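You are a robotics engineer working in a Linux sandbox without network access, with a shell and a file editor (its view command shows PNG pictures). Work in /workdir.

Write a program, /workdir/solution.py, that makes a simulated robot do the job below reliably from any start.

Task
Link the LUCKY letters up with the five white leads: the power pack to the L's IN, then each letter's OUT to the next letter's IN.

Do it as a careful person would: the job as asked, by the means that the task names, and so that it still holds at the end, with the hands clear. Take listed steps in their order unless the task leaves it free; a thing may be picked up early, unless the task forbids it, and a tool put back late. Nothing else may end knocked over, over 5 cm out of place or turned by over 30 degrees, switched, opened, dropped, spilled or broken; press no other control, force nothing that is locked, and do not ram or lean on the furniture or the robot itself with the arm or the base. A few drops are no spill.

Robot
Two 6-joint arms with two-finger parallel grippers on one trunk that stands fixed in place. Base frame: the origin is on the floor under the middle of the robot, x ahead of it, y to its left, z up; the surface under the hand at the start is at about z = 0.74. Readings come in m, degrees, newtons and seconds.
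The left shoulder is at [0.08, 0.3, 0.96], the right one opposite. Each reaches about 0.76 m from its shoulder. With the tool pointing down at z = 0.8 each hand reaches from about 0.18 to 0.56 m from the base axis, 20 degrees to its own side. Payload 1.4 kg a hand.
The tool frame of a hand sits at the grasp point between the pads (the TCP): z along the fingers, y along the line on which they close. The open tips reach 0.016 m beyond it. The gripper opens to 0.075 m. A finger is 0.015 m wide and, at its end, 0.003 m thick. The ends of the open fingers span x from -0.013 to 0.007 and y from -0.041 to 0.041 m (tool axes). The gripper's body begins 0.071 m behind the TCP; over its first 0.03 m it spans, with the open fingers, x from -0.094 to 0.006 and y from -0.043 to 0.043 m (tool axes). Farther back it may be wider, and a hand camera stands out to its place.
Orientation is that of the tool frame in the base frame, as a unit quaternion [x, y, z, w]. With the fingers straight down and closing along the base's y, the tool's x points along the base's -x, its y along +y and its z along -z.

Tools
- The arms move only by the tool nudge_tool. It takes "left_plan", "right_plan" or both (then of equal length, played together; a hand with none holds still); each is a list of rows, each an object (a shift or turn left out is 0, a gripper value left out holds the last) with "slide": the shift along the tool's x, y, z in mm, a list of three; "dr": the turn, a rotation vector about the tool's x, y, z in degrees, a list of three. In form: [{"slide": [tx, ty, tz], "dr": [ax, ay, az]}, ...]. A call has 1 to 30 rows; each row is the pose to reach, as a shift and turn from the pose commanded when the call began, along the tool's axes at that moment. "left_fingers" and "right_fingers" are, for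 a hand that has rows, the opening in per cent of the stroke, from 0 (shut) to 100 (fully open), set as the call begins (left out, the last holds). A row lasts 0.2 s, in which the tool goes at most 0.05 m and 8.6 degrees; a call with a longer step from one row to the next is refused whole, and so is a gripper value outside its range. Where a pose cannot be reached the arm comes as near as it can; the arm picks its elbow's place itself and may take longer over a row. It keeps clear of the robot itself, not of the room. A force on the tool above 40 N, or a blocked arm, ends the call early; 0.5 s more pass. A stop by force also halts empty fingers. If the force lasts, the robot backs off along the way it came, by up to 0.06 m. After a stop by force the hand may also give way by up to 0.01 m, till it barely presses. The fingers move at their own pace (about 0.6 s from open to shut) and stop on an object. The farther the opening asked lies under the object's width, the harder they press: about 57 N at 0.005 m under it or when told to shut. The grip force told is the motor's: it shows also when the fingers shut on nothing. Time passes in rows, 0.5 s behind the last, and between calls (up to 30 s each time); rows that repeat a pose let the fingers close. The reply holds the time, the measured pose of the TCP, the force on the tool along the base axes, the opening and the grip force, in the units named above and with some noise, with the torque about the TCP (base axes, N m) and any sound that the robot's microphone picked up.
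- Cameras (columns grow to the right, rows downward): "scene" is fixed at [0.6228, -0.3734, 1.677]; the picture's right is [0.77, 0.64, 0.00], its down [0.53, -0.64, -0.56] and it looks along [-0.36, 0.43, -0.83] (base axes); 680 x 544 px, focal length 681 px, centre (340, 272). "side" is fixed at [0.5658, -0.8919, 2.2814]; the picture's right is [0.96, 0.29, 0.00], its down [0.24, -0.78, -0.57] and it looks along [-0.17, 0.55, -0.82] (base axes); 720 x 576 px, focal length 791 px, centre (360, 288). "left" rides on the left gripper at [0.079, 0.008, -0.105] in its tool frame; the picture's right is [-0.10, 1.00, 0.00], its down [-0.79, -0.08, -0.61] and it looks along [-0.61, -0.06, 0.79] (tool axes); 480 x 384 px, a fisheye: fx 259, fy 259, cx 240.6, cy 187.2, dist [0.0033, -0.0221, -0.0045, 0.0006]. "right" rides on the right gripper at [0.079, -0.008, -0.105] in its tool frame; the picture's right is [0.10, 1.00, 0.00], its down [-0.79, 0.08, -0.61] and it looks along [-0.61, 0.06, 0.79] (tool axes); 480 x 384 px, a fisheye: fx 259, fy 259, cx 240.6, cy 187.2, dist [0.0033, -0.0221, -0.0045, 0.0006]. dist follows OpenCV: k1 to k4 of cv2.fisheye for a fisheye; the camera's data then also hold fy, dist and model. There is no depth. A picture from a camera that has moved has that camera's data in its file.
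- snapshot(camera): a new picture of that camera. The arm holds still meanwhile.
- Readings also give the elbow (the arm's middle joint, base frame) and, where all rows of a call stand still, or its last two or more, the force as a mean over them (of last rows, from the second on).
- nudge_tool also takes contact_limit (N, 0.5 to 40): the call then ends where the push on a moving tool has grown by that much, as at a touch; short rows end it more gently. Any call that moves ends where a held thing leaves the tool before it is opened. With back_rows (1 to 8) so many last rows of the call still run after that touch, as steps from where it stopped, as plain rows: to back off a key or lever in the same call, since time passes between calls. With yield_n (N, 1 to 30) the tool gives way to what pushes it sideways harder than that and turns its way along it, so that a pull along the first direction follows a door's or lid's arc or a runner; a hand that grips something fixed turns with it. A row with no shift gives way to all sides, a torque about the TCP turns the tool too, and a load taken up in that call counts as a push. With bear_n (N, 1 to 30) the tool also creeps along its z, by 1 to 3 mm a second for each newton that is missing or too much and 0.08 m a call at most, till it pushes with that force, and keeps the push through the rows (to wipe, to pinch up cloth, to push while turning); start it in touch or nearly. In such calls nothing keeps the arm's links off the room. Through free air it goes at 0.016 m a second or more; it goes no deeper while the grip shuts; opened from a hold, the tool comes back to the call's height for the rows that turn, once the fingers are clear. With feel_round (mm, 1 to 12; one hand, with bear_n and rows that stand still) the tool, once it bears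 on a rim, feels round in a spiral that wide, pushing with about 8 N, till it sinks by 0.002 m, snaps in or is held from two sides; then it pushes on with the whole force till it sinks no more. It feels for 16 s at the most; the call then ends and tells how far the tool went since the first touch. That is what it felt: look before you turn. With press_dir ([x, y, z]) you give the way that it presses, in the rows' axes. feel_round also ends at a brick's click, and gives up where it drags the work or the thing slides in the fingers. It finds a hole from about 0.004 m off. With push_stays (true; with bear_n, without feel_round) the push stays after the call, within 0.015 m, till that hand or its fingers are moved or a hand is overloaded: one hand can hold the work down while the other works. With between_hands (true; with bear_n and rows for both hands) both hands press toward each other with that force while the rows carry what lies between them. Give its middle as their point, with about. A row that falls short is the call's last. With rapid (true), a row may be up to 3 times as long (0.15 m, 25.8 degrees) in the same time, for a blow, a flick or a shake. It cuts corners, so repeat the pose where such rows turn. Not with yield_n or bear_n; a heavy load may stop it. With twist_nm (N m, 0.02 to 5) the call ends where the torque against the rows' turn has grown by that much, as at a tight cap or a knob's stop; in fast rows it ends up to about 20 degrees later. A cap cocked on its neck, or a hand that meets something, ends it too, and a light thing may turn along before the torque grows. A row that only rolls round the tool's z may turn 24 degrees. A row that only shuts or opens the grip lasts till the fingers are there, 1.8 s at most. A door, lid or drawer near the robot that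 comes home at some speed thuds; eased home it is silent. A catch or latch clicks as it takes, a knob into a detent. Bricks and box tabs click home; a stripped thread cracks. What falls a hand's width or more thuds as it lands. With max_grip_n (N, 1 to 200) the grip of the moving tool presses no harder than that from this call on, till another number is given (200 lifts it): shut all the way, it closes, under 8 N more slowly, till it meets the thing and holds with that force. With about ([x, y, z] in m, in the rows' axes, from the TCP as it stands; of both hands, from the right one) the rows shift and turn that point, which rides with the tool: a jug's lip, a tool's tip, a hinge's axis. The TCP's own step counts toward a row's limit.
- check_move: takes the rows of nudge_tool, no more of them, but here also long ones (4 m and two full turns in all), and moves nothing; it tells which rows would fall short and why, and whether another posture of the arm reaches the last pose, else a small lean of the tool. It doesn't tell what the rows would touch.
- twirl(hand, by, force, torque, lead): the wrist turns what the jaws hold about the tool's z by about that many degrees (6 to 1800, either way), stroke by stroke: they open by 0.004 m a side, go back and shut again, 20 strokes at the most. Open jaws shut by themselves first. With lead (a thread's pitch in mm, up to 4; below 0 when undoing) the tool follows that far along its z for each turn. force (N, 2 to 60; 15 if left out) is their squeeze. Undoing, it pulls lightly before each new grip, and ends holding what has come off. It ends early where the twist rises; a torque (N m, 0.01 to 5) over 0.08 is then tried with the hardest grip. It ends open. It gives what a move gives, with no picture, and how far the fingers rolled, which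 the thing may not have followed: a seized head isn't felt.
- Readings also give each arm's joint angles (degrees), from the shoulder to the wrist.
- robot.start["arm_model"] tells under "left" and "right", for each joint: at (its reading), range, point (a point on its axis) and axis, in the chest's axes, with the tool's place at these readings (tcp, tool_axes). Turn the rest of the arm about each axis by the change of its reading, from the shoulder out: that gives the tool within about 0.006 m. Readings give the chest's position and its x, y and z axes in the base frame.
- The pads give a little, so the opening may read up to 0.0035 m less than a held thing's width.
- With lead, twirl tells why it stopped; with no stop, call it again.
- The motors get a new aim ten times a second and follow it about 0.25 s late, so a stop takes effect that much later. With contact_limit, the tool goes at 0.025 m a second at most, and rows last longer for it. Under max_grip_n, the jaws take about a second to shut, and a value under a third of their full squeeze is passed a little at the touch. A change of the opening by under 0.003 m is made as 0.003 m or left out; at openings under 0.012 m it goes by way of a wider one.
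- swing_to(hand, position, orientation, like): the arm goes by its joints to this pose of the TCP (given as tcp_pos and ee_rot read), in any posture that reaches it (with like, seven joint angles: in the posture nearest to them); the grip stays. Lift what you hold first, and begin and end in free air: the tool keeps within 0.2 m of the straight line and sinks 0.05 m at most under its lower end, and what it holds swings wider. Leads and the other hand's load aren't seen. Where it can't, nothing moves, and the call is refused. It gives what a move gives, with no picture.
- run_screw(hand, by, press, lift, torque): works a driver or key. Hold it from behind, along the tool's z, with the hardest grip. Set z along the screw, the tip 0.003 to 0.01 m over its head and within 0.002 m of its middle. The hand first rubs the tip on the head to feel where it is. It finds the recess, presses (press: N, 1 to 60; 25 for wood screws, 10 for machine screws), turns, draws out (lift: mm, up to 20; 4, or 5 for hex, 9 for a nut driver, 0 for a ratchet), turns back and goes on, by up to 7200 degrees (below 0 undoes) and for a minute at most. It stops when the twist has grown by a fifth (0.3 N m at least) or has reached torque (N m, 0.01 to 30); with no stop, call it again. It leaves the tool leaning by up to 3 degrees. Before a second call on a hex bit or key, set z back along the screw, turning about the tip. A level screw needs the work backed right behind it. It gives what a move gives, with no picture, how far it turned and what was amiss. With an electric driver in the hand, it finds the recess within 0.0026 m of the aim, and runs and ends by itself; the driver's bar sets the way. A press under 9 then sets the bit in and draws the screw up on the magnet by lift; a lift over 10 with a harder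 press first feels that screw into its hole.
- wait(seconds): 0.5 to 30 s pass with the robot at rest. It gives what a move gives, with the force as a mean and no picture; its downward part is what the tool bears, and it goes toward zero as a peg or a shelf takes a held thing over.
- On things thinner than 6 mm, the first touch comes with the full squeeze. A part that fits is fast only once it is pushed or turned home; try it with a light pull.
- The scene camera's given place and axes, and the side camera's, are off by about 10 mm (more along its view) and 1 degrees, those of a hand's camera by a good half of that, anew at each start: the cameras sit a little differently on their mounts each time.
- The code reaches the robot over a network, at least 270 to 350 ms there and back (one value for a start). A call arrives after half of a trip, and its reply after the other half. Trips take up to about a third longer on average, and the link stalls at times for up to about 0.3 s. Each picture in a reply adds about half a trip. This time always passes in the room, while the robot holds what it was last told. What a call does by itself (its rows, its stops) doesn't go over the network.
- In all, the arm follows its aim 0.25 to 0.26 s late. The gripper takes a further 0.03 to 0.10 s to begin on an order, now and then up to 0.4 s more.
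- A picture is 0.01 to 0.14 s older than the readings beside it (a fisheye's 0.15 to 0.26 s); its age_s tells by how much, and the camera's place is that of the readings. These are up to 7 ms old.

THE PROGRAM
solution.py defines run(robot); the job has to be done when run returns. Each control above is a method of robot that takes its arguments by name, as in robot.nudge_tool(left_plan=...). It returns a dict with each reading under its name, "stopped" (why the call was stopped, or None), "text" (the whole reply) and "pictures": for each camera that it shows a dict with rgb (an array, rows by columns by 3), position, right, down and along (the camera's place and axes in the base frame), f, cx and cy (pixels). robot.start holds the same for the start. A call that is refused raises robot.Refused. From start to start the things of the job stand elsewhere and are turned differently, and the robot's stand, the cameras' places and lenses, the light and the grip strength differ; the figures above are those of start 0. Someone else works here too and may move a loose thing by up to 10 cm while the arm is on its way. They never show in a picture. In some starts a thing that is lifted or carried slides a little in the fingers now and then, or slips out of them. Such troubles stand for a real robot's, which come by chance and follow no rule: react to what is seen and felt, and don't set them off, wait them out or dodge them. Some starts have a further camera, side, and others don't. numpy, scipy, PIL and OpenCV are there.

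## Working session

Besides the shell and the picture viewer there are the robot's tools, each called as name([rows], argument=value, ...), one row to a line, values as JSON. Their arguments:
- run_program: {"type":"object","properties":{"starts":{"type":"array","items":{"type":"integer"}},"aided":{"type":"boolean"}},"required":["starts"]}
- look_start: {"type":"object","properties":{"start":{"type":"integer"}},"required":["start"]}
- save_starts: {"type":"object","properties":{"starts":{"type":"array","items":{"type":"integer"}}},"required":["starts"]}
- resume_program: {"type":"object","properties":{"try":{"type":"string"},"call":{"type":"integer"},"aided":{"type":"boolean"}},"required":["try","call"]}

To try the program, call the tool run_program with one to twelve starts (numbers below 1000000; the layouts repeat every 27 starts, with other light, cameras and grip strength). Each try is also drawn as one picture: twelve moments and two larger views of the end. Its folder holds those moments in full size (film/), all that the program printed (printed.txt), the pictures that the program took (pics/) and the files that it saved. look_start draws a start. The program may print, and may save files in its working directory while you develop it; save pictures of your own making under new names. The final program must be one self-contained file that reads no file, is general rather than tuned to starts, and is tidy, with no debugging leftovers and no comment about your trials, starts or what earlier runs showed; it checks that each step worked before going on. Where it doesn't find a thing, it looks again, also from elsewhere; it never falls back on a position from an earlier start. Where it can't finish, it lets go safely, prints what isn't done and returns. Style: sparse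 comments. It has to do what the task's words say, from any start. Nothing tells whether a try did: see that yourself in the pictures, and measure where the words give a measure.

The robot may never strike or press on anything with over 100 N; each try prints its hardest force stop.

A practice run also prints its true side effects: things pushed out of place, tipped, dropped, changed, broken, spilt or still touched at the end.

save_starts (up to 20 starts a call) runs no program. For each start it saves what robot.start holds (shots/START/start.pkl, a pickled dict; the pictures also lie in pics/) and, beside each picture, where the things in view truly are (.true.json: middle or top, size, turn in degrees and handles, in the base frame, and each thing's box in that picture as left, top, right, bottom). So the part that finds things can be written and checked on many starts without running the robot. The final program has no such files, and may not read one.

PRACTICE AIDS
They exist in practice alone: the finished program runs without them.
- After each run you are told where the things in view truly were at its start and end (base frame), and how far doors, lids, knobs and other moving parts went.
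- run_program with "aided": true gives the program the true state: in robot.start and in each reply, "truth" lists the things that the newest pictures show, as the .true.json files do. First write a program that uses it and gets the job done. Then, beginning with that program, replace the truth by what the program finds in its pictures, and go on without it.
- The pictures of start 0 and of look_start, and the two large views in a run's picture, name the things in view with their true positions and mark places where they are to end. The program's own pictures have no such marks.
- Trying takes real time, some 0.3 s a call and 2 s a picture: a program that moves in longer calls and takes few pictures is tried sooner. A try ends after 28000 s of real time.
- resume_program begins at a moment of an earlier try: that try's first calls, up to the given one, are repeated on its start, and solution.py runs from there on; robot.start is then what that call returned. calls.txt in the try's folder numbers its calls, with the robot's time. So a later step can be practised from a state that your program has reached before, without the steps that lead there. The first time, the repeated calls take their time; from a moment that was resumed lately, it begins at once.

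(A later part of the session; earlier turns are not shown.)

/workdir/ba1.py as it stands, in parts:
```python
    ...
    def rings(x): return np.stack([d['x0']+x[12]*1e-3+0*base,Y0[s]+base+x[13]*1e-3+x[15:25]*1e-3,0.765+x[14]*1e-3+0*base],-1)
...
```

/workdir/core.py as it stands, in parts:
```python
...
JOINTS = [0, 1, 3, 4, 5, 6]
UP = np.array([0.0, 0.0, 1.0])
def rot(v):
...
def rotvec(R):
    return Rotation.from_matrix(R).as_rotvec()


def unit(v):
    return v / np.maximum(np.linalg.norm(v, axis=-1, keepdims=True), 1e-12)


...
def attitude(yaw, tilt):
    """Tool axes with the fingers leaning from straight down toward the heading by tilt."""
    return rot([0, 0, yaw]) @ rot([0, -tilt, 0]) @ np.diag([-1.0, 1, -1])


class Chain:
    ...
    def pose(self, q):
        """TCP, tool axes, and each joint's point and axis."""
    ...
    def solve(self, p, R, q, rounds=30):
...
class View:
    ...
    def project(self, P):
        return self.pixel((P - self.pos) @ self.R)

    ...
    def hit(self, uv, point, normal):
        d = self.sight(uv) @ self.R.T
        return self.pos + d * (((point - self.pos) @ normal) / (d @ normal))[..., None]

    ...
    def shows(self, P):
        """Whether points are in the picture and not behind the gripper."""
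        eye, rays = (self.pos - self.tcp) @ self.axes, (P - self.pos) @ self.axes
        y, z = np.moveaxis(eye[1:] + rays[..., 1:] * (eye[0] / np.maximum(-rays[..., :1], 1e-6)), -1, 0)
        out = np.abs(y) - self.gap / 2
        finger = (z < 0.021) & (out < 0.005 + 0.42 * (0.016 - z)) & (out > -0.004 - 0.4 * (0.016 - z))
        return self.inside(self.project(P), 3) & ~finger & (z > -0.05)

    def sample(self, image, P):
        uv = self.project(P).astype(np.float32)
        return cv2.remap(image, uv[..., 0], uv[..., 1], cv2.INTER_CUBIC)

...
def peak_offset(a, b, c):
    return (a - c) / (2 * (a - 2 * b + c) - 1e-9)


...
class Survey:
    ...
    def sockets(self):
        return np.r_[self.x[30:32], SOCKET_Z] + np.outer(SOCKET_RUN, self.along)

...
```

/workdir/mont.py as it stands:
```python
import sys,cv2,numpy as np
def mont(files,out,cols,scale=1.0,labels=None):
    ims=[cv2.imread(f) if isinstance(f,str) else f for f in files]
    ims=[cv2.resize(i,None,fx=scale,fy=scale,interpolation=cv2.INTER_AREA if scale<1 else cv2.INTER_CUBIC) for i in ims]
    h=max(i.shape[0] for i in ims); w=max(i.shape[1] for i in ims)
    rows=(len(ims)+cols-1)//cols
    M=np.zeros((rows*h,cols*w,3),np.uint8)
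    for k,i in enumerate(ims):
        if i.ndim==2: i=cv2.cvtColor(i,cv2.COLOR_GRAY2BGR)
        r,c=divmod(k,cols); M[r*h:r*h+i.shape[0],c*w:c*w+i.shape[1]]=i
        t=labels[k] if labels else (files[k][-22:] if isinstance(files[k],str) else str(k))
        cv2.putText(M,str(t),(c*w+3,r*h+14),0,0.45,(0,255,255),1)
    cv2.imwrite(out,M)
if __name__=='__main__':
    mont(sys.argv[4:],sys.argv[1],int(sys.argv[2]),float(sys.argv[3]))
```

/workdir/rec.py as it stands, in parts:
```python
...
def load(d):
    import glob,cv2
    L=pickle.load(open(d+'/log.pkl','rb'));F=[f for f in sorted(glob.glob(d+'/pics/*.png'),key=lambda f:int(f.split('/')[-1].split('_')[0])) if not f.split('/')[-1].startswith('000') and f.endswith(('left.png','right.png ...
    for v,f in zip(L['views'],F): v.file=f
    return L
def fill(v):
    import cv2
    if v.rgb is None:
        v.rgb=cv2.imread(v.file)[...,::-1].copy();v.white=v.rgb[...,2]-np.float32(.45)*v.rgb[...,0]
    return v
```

```bash
cd /workdir && d=runs/013_start0; awk -F'[][]' '($2>=40&&$2<=420)' $d/out.txt | grep "run up\|tip\|press\|shut" | awk '/tip/{if($0==p)next;p=$0}1' | sed 's/^\[[0-9]*\] *//; s/tip //' | awk '/shut/{printf "\n%s\n",$0;next} /run up/{printf "\n R";next} /press/{printf " P%s",$2;next} {sub(/\] \[.*/,"]");gsub(/ +/," ");printf " %s",$0}'
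```

```text
shut [-7.33  0.   18.93] 0.0109

 R [-5.41 0.74 -0.03] [-3.26 0.19 -1.2 ] [ 0.04 -0.44 -0.05] [ 1.77 -0.24 0.12] [ 2.88 -0.26 0.18] P2 [ 3.13 -0.18 0.1 ] P5 [ 3.68 -0.29 0.21] P9 [ 4.41 -0.55 0.2 ] P13 [ 5.5 -0.64 0.2 ] P17 [ 6.34 -0.74 0.16] P20 [ 9.1 -0.68 0.32] P23 [11.45 -0.86 0.32] P25 [11.8 -0.9 0.3]
shut [-8.48  0.   19.96] 0.0111

 R [-4.99 -1.7 -1.15]
 R [-5.15 -2.02 0.14]
 R [-5.02 -0.52 -0.79] [-2.2 0.16 -0.97] [0.49 0.56 0.02] [ 1.2 0.57 -0.1 ] [ 2.26 0.45 -0.17] P2 [2.25 0.4 0.08] P5 [2.43 0.24 0.23] P9 [2.88 0.22 0.18] P13 [4.23 0.21 0.2 ] P17 [6.64 0.37 0.19] P20 [9.38 0.4 0.19] P23 [9.74 0.31 0.24] P25 [10.16 0.21 0.15]
shut [-9.2   0.   20.76] 0.0107

 R [-5.38 -0.5 -1.29]
 R [-5.82 -0.65 0.33] [-2.24 -0.45 0.01] [0.56 0.05 0.05] [0.97 0.13 0.05] [ 1.93 0.11 -0.07] P2 [2.02 0.18 0. ] P5 [2.62 0.23 0.03] P9 [2.99 0.21 0.05] P13 [3.59 0.22 0.05] P17 [4.45 0.23 0.11] P20 [5.32 0.27 0.12] P23 [7.13 0.47 0.23] P25 [9.9 0.42 0.24]
shut [-9.94 -0.   20.84] 0.0111

 R [-4.96 -1.22 -1.56]
 R [-4.66 0.82 0.51] [-2.23 0.07 0.12] [ 1.06 -0.65 -0.41] [ 2.95 -0.25 -0.12] [ 4.63 -0.25 -0.19] [ 5.31 -0.21 -0.22] P2 [ 5.91 -0.32 -0.26] P5 [ 6.37 -0.3 -0.18] P9 [ 7.08 -0.32 -0.1 ] P13 [10.92 -0.2 0.19] P17 [11.94 -0.23 0.21]
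shut [-8.67  0.   20.24] 0.0111

 R [-5.77 0.16 -0.9 ] [-2.38 0.01 -0.29] [-0.9 0.24 0.11] [0.07 0.15 0.13] P2 [0.27 0.07 0.13] P5 [ 0.82 -0.01 0.14] P9 [1.95 0.08 0.07] P13 [3. 0.19 0.12] P17 [3.93 0.19 0.23] P20 [4.52 0.26 0.19] P23 [10.03 1.74 0.59] P25 [12.3 2.05 0.42]
shut [-9.05  0.   20.18] 0.0111

 R [-5.34 -0.28 -2.1 ]
 R [-5.3 -0.38 -0.36] [-1.51 0.2 0.64] [ 0.95 -0.18 0.36] [ 1.8 -0.35 -0.15] [ 2.34 -0.6 -0.24] P2 [ 2.35 -0.57 -0.15] P5 [ 2.67 -0.43 0.03] P9 [ 3.89 -0.23 0.24] P13 [ 5.07 -0.31 0.22] P17 [10.47 3.23 3.33] P20 [12.75 3.92 3.86] P23 [17.63 4.36 4.67] P25 [18.29 5.17 4.59]
shut [-9.01  0.   20.98] 0.0112

 R [-6.84 -0.49 -1.84]
 R [-6.98 0.69 1.2 ]
 R [-6.87 -0.14 0.86] [-3.62 0.25 0.34] [-0.66 -0.94 -1.81]
 R [-6.23 -0.15 0.55] [-3.71 -0.63 -0.42] [ 0. -0.05 -0.65] [ 2.68 -0.27 -0.05] [ 3.2 -0.3 0.04] [ 3.98 -0.48 -0.18] P2 [ 4.18 -0.37 -0.04] P5 [ 5.09 -0.55 -0.25] P9 [ 6.83 -0.79 -0.2 ] P13 [ 8.5 -0.94 -0.32] P17 [10.84 -1.69 -0.05] P20 [13.92 -1.6 -0.33] P23 [14.48 -2.07 -0.34]
```

```bash
cd /workdir && cat > hv.py <<'E'
"""dev: crop views at given calls, with the fitted outline"""
import rec,sys,numpy as np,cv2
from core import *
from mont import mont
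def crop(v,z=4,box=(170,95,310,215)):
    rec.fill(v);x0,y0,x1,y1=box;im=np.clip(v.rgb[y0:y1,x0:x1,::-1]*1.15,0,255).astype(np.uint8)
    im=cv2.resize(im,None,fx=z,fy=z,interpolation=cv2.INTER_CUBIC)
    if hasattr(v,'last'):
        P,n,e,w=v.last
        for uv,nn,ee,ww in zip(v.project(P),n,e,w):
            c=((uv-[x0,y0]+.5)*z).round().astype(int);cv2.circle(im,tuple(c.tolist()),1,(0,255,0) if ww>.5 and abs(ee)<.9 else (0,0,255),-1)
    cv2.putText(im,str(v.call),(5,15),0,.5,(0,255,255));return im
if __name__=='__main__':
    L=rec.load(sys.argv[1]);V={v.call:v for v in L['views']}
    mont([crop(V[int(c)],3,(180,110,310,230)) for c in sys.argv[2:]],'v/a.png',3,1)
E
python3 hv.py runs/013_start0 431 434 456 738 872 875 52 55 212
```

```text
(no output)
```

View /workdir/v/a.png

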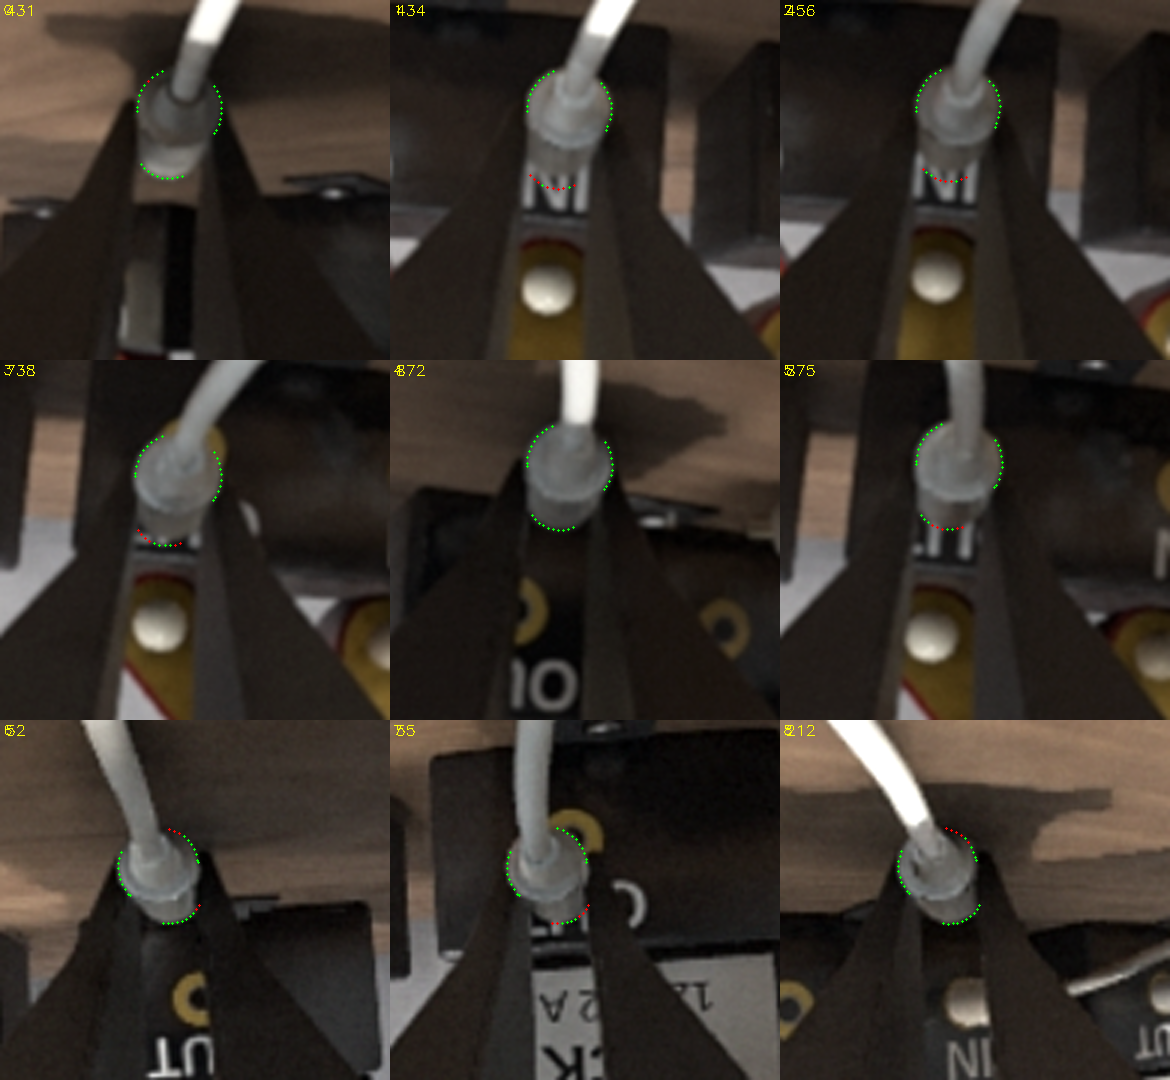

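```bash
cd /workdir && cat > pc.py <<'E'
import rec,sys,numpy as np
from core import *
L=rec.load(sys.argv[1]);C=L['calls']
for i in range(int(sys.argv[2]),int(sys.argv[3])+1):
    k,kw,r=C[i-1]
    if k!='nudge_tool': continue
    s='left' if 'left_plan' in kw else 'right';R=Rotation.from_quat(r[s+'_ee_rot']).as_matrix();row=kw[s+'_plan'][-1]
    print(i,s[0],len(kw[s+'_plan']),np.array(r[s+'_tcp_pos'])*1000,np.degrees(rotvec(R@attitude(0,np.radians(46)).T)).round(1),'F',r[s+'_ft_force'],'gap',r[s+'_finger_gap'],r[s+'_joint angles'],'row',np.round(row['slide']),np.round(row['dr']))
E
python3 pc.py runs/013_start0 671 682; python3 pc.py runs/013_start0 866 874; python3 hv.py runs/013_start0 865 867 870 872 673 675; ls runs/013_start0/film
```

```text
671 r 12 [ 308.6 -174.   866.5] [-4.6 -1.4 32.3] F [2.9, 2.8, -0.3] gap 0.023 [28.0, -20.5, 0.0, 158.8, -4.5, 90.2, -6.4] row [-52.  16.  39.] [ -6. -50. -28.]
672 r 6 [ 311.6 -171.9  809.2] [-4.7 -1.8 33. ] F [-1.7, 1.6, 3.1] gap 0.023 [28.0, -2.0, 0.0, 165.5, -30.1, 89.9, -7.0] row [52.  6. 40.] [-0.  2.  0.]
674 r 6 [ 311.8 -172.3  777.5] [-4.9 -2.  31.2] F [0.9, -2.5, 5.0] gap 0.023 [28.8, 12.1, 0.0, 167.5, -46.4, 91.9, -5.3] row [22.  3. 21.] [2. 0. 2.]
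676 r 4 [ 307.4 -174.5  759.2] [-5.1 -1.1 32.2] F [-6.0, -2.7, 14.4] gap 0.0229 [28.4, 19.7, 0.0, 168.0, -53.5, 90.9, -6.3] row [ 6.  1. 15.] [-1. -1. -1.]
677 r 1 [ 307.6 -173.3  759.1] [-5.  -1.4 32.3] F [-14.2, -8.7, 24.5] gap 0.0227 [28.6, 20.1, 0.0, 168.1, -54.4, 90.8, -6.3] row [-14.   3.   7.] [-0. -2.  1.]
678 r 1 [ 307.9 -173.4  758.9] [-4.6 -1.4 32.4] F [-16.8, -10.7, 28.9] gap 0.0227 [28.2, 20.4, 0.0, 168.2, -54.9, 90.3, -6.3] row [-6. -2.  3.] [ 0. -1.  0.]
679 r 1 [ 308.4 -173.8  758.8] [-4.8 -1.6 32.2] F [-17.8, -13.8, 31.3] gap 0.0227 [28.3, 20.5, 0.0, 168.2, -55.1, 90.6, -6.3] row [-6. -3.  3.] [ 1. -1. -0.]
680 r 1 [ 306.8 -174.2  759.1] [-4.5 -2.2 32.3] F [-3.3, -0.4, 0.4] gap 0.023 [28.3, 20.9, 0.0, 169.0, -56.9, 90.5, -6.2] row [-3.  5.  6.] [-1. -1. -0.]
681 r 2 [ 307.3 -175.1  759.2] [-4.9 -2.2 32. ] F [-4.1, -2.7, 1.5] gap 0.0279 [28.3, 20.9, 0.0, 169.0, -56.9, 90.9, -6.3] row [0. 0. 0.] [0. 0. 0.]
682 r 5 [ 313.  -172.6  793.1] [-4.8 -2.6 32. ] F [-0.4, -0.5, -5.1] gap 0.0279 [28.2, 5.3, 0.0, 167.2, -39.9, 90.8, -6.4] row [-31.  -4. -20.] [ 0. -1.  0.]
866 r 6 [ 414.8 -167.3  777.5] [-4.9 -2.1 20.3] F [0.4, 0.8, 3.1] gap 0.023 [23.2, 23.9, 0.0, 145.0, -36.0, 95.7, -1.8] row [23.  2. 22.] [ 0. -0.  0.]
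868 r 4 [ 413.2 -167.5  759.8] [-5.  -1.6 20.4] F [-1.3, 0.5, 4.0] gap 0.023 [23.3, 28.2, 0.0, 145.0, -39.8, 95.7, -1.8] row [12.  3. 12.] [-0. -0. -0.]
869 r 1 [ 416.5 -166.   758.8] [-4.8 -2.5 20.1] F [-3.7, -1.8, 4.6] gap 0.023 [23.3, 29.2, 0.0, 144.9, -41.6, 95.7, -1.6] row [-12.   1.   7.] [ 0. -2.  1.]
871 r 2 [ 421.4 -162.9  760.4] [-4.4 -3.6 20. ] F [-2.8, -1.1, 3.4] gap 0.0111 [23.4, 29.8, 0.0, 144.4, -42.8, 95.8, -1.4] row [0. 0. 0.] [0. 0. 0.]
873 r 6 [ 422.9 -163.2  797.8] [-4.3 -3.8 20.1] F [0.4, 0.4, -4.7] gap 0.0111 [23.3, 20.3, 0.0, 143.9, -33.1, 95.7, -1.5] row [-38.  -3. -28.] [ 0. -1. -0.]
874 r 6 [ 420.7 -156.3  796.8] [-4.6 -1.1  4.1] F [-3.8, -4.8, 2.5] gap 0.0111 [29.0, 21.5, 0.0, 138.5, -23.2, 111.0, 14.5] row [13.  9.  4.] [12.  5. 11.]
00_0s.png
01_55s.png
02_91s.png
03_144s.png
04_226s.png
05_316s.png
06_486s.png
07_630s.png
08_779s.png
09_962s.png
10_1124s.png
11_1334s.png
```

View /workdir/v/a.png

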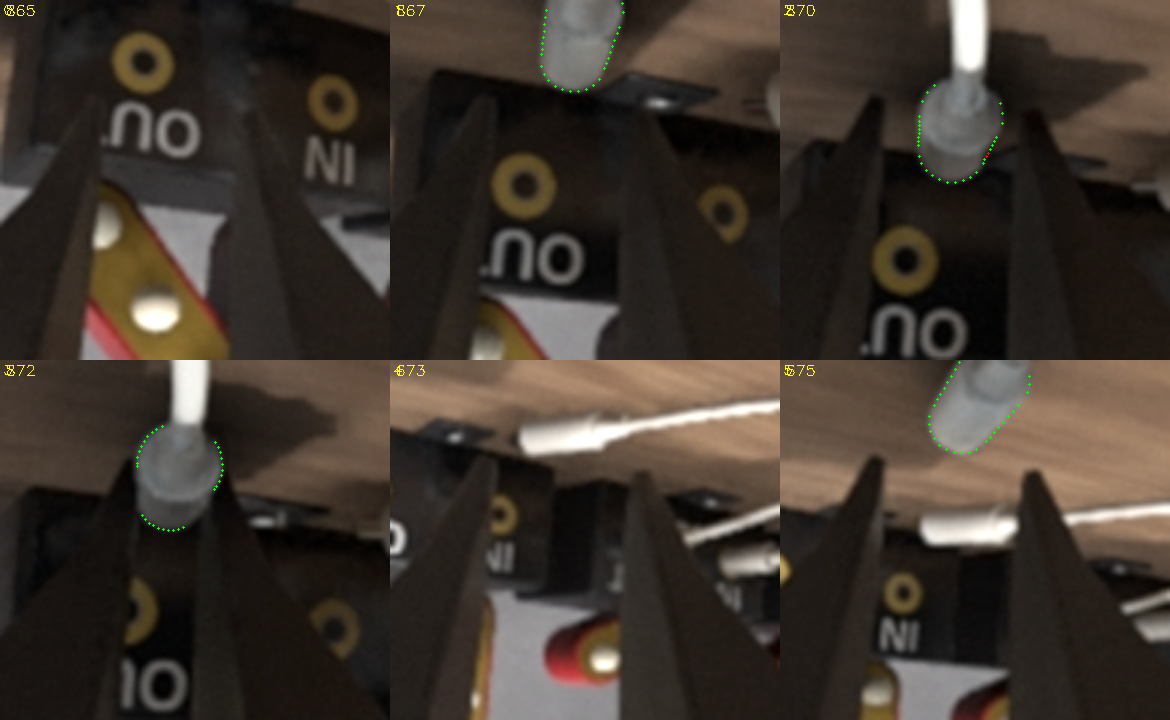

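```bash
cd /workdir && d=runs/013_start0; awk -F'[][]' '($2>=335&&$2<=355)' $d/out.txt | grep -v "MAP\|direct" | cut -c1-120; python3 pc.py $d 334 348 | cut -c1-150; python3 hv.py $d 337 339 341 343 345 347
```

```text
[335]    held [-8.55  0.06 20.58] [-44.46  -0.46] q 1.00 gap 10.9 along -3.9 rings 2
[335]   tip [ 2.67 -0.43  0.03] [-7.9  2.   3.2]
[335]   press 9
[337]    held [-8.55  0.2  20.57] [-44.37  -0.42] q 1.00 gap 10.9 along -4.3 rings 1
[337]   tip [ 3.89 -0.23  0.24] [-12.    3.5   2.4]
[337]   press 13
[339]    held [-8.49  0.01 20.62] [-44.38  -0.44] q 1.00 gap 10.9 along -3.9 rings 1
[339]   tip [ 5.07 -0.31  0.22] [-16.1   2.7   2.4]
[339]   press 17
[341]    held [-8.55 -0.1  20.55] [-44.51  -0.47] q 0.97 gap 10.9 along -4.2 rings 0
[341]   tip [10.47  3.23  3.33] [-20.3   3.4   2.3]
[341]   press 20
[343]    held [-8.74  0.   20.34] [-44.53  -0.36] q 1.00 gap 10.9 along -3.6 rings 0
[343]   tip [12.75  3.92  3.86] [-29.    5.4   3.2]
[343]   press 23
[345]    held [-8.67  0.05 20.41] [-45.04  -0.05] q 0.90 gap 10.9 along -4.8 rings 0
[345]   tip [17.63  4.36  4.67] [-29.8   5.3   2.4]
[345]   press 25
[347]    held [-8.54  0.3  20.52] [-44.97   0.28] q 0.97 gap 10.9 along -4.4 rings 0
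[347]   tip [18.29  5.17  4.59] [-36.1   4.8   5.1]
[355]   socket 2 out -0.8 q 1.00 [-0.2   0.21] dy -0.15
[355]   socket 3 out -0.5 q 1.00 [-0.33  0.28] dy -0.08
[355]   socket 4 out -0.4 q 1.00 [-0.43  0.22] dy -0.02
[355]   socket 5 out 0.3 q 1.00 [-0.41  0.19] dy 0.05
[355] LINK 2 [(2, 3), (3, 2), (4, 5), (5, 4)]
334 l 2 [446.   89.6 781.2] [-3.5 -0.8  0.5] F [-7.9, 2.0, 3.2] gap 0.0109 [34.5, 31.6, 0.0, 125.7, -19.5, 112.7, 27.7] row [-22.  -4.   3.] [ 0. -4. 
336 l 2 [448.   89.7 782.1] [-3.6 -1.3  0.8] F [-12.0, 3.5, 2.4] gap 0.0109 [34.4, 31.7, 0.0, 125.7, -20.0, 112.9, 27.7] row [-29.  -5.   4.] [ 0. -5.
338 l 2 [450.1  90.4 782.8] [-3.5 -1.5  0.9] F [-16.1, 2.7, 2.4] gap 0.0109 [34.2, 31.8, 0.0, 125.6, -20.3, 113.0, 27.5] row [-30.  -5.   5.] [ 0. -5.
340 l 2 [452.   91.1 783.4] [-3.4 -1.8  1. ] F [-20.3, 3.4, 2.3] gap 0.0109 [34.1, 31.9, 0.0, 125.4, -20.5, 113.1, 27.4] row [-29.  -5.   6.] [ 0. -5.
342 l 2 [454.3  91.8 783.6] [-3.1 -1.9  0.8] F [-29.0, 5.4, 3.2] gap 0.0109 [33.9, 32.1, 0.0, 125.0, -20.4, 113.1, 26.8] row [-24.  -3.   9.] [ 0. -4.
344 l 2 [459.2  92.1 784.4] [-3.2 -2.2  1.1] F [-29.8, 5.3, 2.4] gap 0.0109 [33.5, 32.6, 0.0, 124.0, -20.2, 113.2, 26.7] row [-22.  -4.   6.] [ 0. -4.
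346 l 2 [459.9  92.5 784.5] [-2.9 -2.1  1.3] F [-36.1, 4.8, 5.1] gap 0.0109 [33.4, 32.6, 0.0, 123.6, -19.6, 113.2, 26.7] row [-16.  -2.   8.] [-0. -3.
348 l 9 [454.1  88.7 780.6] [-2.7 -0.8  0.5] F [-3.4, -0.8, 3.0] gap 0.0109 [34.1, 32.8, 0.0, 123.6, -18.6, 112.7, 26.9] row [145.  55. -85.] [-2. 30.
```

View /workdir/v/a.png

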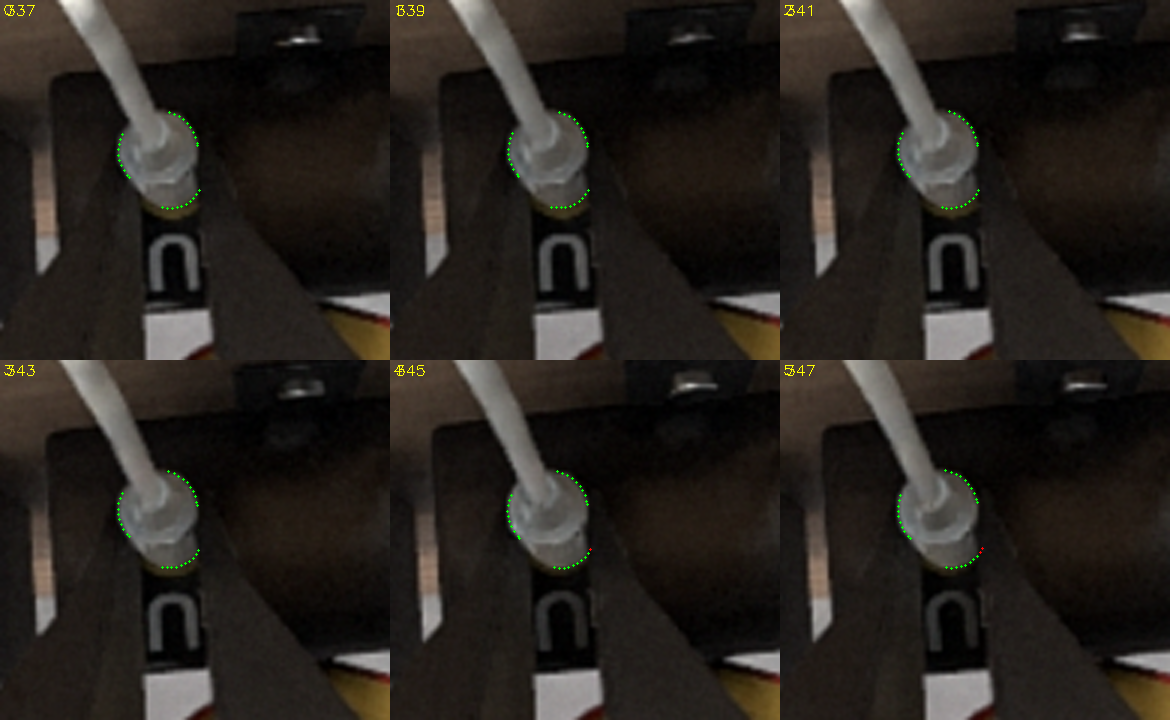

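```bash
cd /workdir && cat > a3.py <<'E'
import rec,sys,numpy as np
from core import *
for d in sys.argv[1:]:
  L=rec.load(d);C=L['calls'];st=L['start']
  for s in('left','right'):
    ch=Chain(st['arm_model'][s],np.array(st['chest position']))
    def rd(r):
        R=Rotation.from_quat(r[s+'_ee_rot']).as_matrix();j=np.radians(r[s+'_joint angles'])[JOINTS]
        return np.array(r[s+'_tcp_pos']),R,ch.solve(np.array(r[s+'_tcp_pos']),R,j,3)
    p,R,aim=rd(st);p,R=ch.pose(aim)[:2];best=None
    for i,(k,kw,r) in enumerate(C):
        if k!='nudge_tool' or s+'_plan' not in kw: continue
        row=kw[s+'_plan'][-1];p,R=p+R@np.array(row['slide'])/1000,R@rot(np.radians(row['dr']))
        aim=ch.solve(p,R,aim);pm,Rm,q=rd(r);lag=np.linalg.norm(p-pm)
        if lag>.12 and (best is None or lag>best[0]): best=lag,(i+1,s,'lag %.0f'%(lag*1000),np.degrees(aim-q).round(1),r[s+'_ft_force'],r[s+'_wrist_torque'],(r['stopped'] or '')[:50])
        if lag<.03 and best or r['stopped'] and best: print(*best[1]);best=None
        if r['stopped']: p,R,aim=pm,Rm,q
E
python3 a3.py runs/010_start0 runs/013_start0 | head -30
```

```text
88 left lag 173 [  0.7  -1.8  -7.7 -23.1  -1.5   0. ] [-26.5, -1.7, 1.8] [0.06, 0.18, -0.03] 
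251 left lag 223 [ -0.4  -2.5 -10.  -30.1   0.3  -0.2] [1.6, -0.9, -3.0] [0.03, 0.12, 0.02] stopped in row 2 (left hand): the arm was blocked;
331 left lag 181 [ -2.6  -1.8  -7.1 -26.1   6.3   0.3] [-29.0, 1.8, 3.7] [-0.03, 0.15, 0.05] 
523 left lag 180 [ -2.6  -1.8  -7.7 -24.5   6.3  -0.2] [-31.8, 4.0, 2.3] [-0.08, 0.13, 0.1] 
82 left lag 197 [  1.   -2.2  -8.8 -26.3  -2.2  -0.1] [-28.9, -1.4, 2.2] [0.01, 0.35, -0.02] 
136 left lag 203 [ -0.5  -2.3  -9.3 -26.3   1.   -0.6] [-33.5, 0.5, 2.9] [0.07, 0.2, 0.1] 
192 left lag 181 [ -2.6  -2.1  -7.4 -24.7   6.3  -0.5] [-26.8, 0.8, 0.6] [0.05, 0.31, 0.18] 
240 left lag 135 [ -1.   -1.2  -5.9 -18.3   2.1  -0.5] [-22.8, 0.2, 3.8] [0.04, 0.16, 0.11] 
295 left lag 155 [ -4.9  -1.2  -6.5 -20.4  10.   -0.7] [-32.8, 7.0, 3.2] [-0.07, 0.06, 0.15] 
346 left lag 177 [ -4.2  -1.   -8.  -23.8   7.8  -1. ] [-36.1, 4.8, 5.1] [-0.02, -0.06, 0.28] 
411 right lag 147 [ -4.4  -0.8  -6.6 -19.3  10.   -0.4] [-30.2, -8.0, 2.8] [0.05, 0.05, -0.06] 
853 right lag 132 [ -1.2  -1.3  -6.  -17.6   1.5   0.2] [-27.3, -3.2, 5.6] [0.03, 0.02, -0.06] 
929 right lag 179 [ -2.6  -2.2  -7.6 -24.6   5.9   0.3] [-27.7, -3.8, -0.3] [-0.03, 0.4, 0.08] 
```

```bash
cd /workdir && cat > a4.py <<'E'
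import rec,numpy as np,cv2
from core import *
L=rec.load('runs/013_start0');S=L['S'];V=L['views']
res=.0004
def grid(P,w,h):
    i,j=np.mgrid[-int(h/res):int(h/res)+1,-int(w/res):int(w/res)+1]*res
    return P+i[...,None]*UP+j[...,None]*S.along
T={};ims=[];src={}
for k,P in enumerate(S.sockets()):
    G=grid(P+UP*.016,.018,.0075)
    vs=[v for v in S.views if k in v.rings and rec.fill(v).shows(G[::6,::6]).all()]
    v=max(vs,key=lambda v:unit(P-v.pos)@S.inward/np.linalg.norm(P-v.pos));src[k]=v
    T[k]=v.sample(v.white,G);ims.append(v.sample(v.rgb,grid(P+UP*.008,.024,.022))[::-1]);print(k,len(vs),(P-v.pos).round(2))
cv2.imwrite('v/a.png',cv2.resize(np.vstack([np.hstack(ims[:5]),np.hstack(ims[5:])])[...,::-1],None,fx=2,fy=2))
D=[]
for v in V[:300:2]:
    rec.fill(v)
    for k in v.rings:
        P=S.sockets()[k];G=grid(P+UP*.016,.018+.006,.0075+.006)
        if not v.shows(grid(P+UP*.016,.018,.0075)[::6,::6]).all() or np.linalg.norm(P-v.pos)>.33: continue
        m=cv2.matchTemplate(v.sample(v.white,G),T[k],cv2.TM_CCOEFF_NORMED);a,b=np.unravel_index(m[1:-1,1:-1].argmax(),m[1:-1,1:-1].shape);a+=1;b+=1
        dz=(a+peak_offset(*m[a-1:a+2,b])-(m.shape[0]-1)/2)*res;dy=(b+peak_offset(*m[a,b-1:b+2])-(m.shape[1]-1)/2)*res
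        r=v.hit(v.rings[k],P,S.inward)-P;r0=src[k].hit(src[k].rings[k],P,S.inward)-P
        t=lambda v:np.array([(P-v.pos)@S.along,(P+UP*.016-v.pos)[2]])/((P-v.pos)@S.inward)
        D.append([m.max(),dy-(r-r0)@S.along,dz-(r-r0)[2],*(t(v)-t(src[k]))])
    v.rgb=v.white=None
D=np.array(D);print(len(D),np.percentile(D[:,0],[5,25,50]));D=D[D[:,0]>.8]
for i in(0,1):
    c=np.polyfit(D[:,3+i],D[:,1+i]*1000,1);print(c,np.std(D[:,1+i]*1000-np.polyval(c,D[:,3+i])),np.std(D[:,1+i]*1000))
E
python3 a4.py
```

```text
0 2 [ 0.22  0.1  -0.12]
1 4 [ 0.22  0.02 -0.12]
2 2 [ 0.22 -0.04 -0.12]
3 6 [ 0.22 -0.11 -0.12]
4 4 [ 0.25  0.08 -0.12]
5 7 [ 0.25  0.01 -0.12]
6 10 [ 0.25 -0.04 -0.12]
7 5 [ 0.25 -0.11 -0.12]
8 5 [ 0.22  0.08 -0.13]
9 3 [ 0.22  0.01 -0.13]
228 [0.81 0.92 0.95]
[-0.34  0.02] 0.15031710641175236 0.2723191623706748
[-0.37 -0.02] 0.1399176129419358 0.18219044778650528
```

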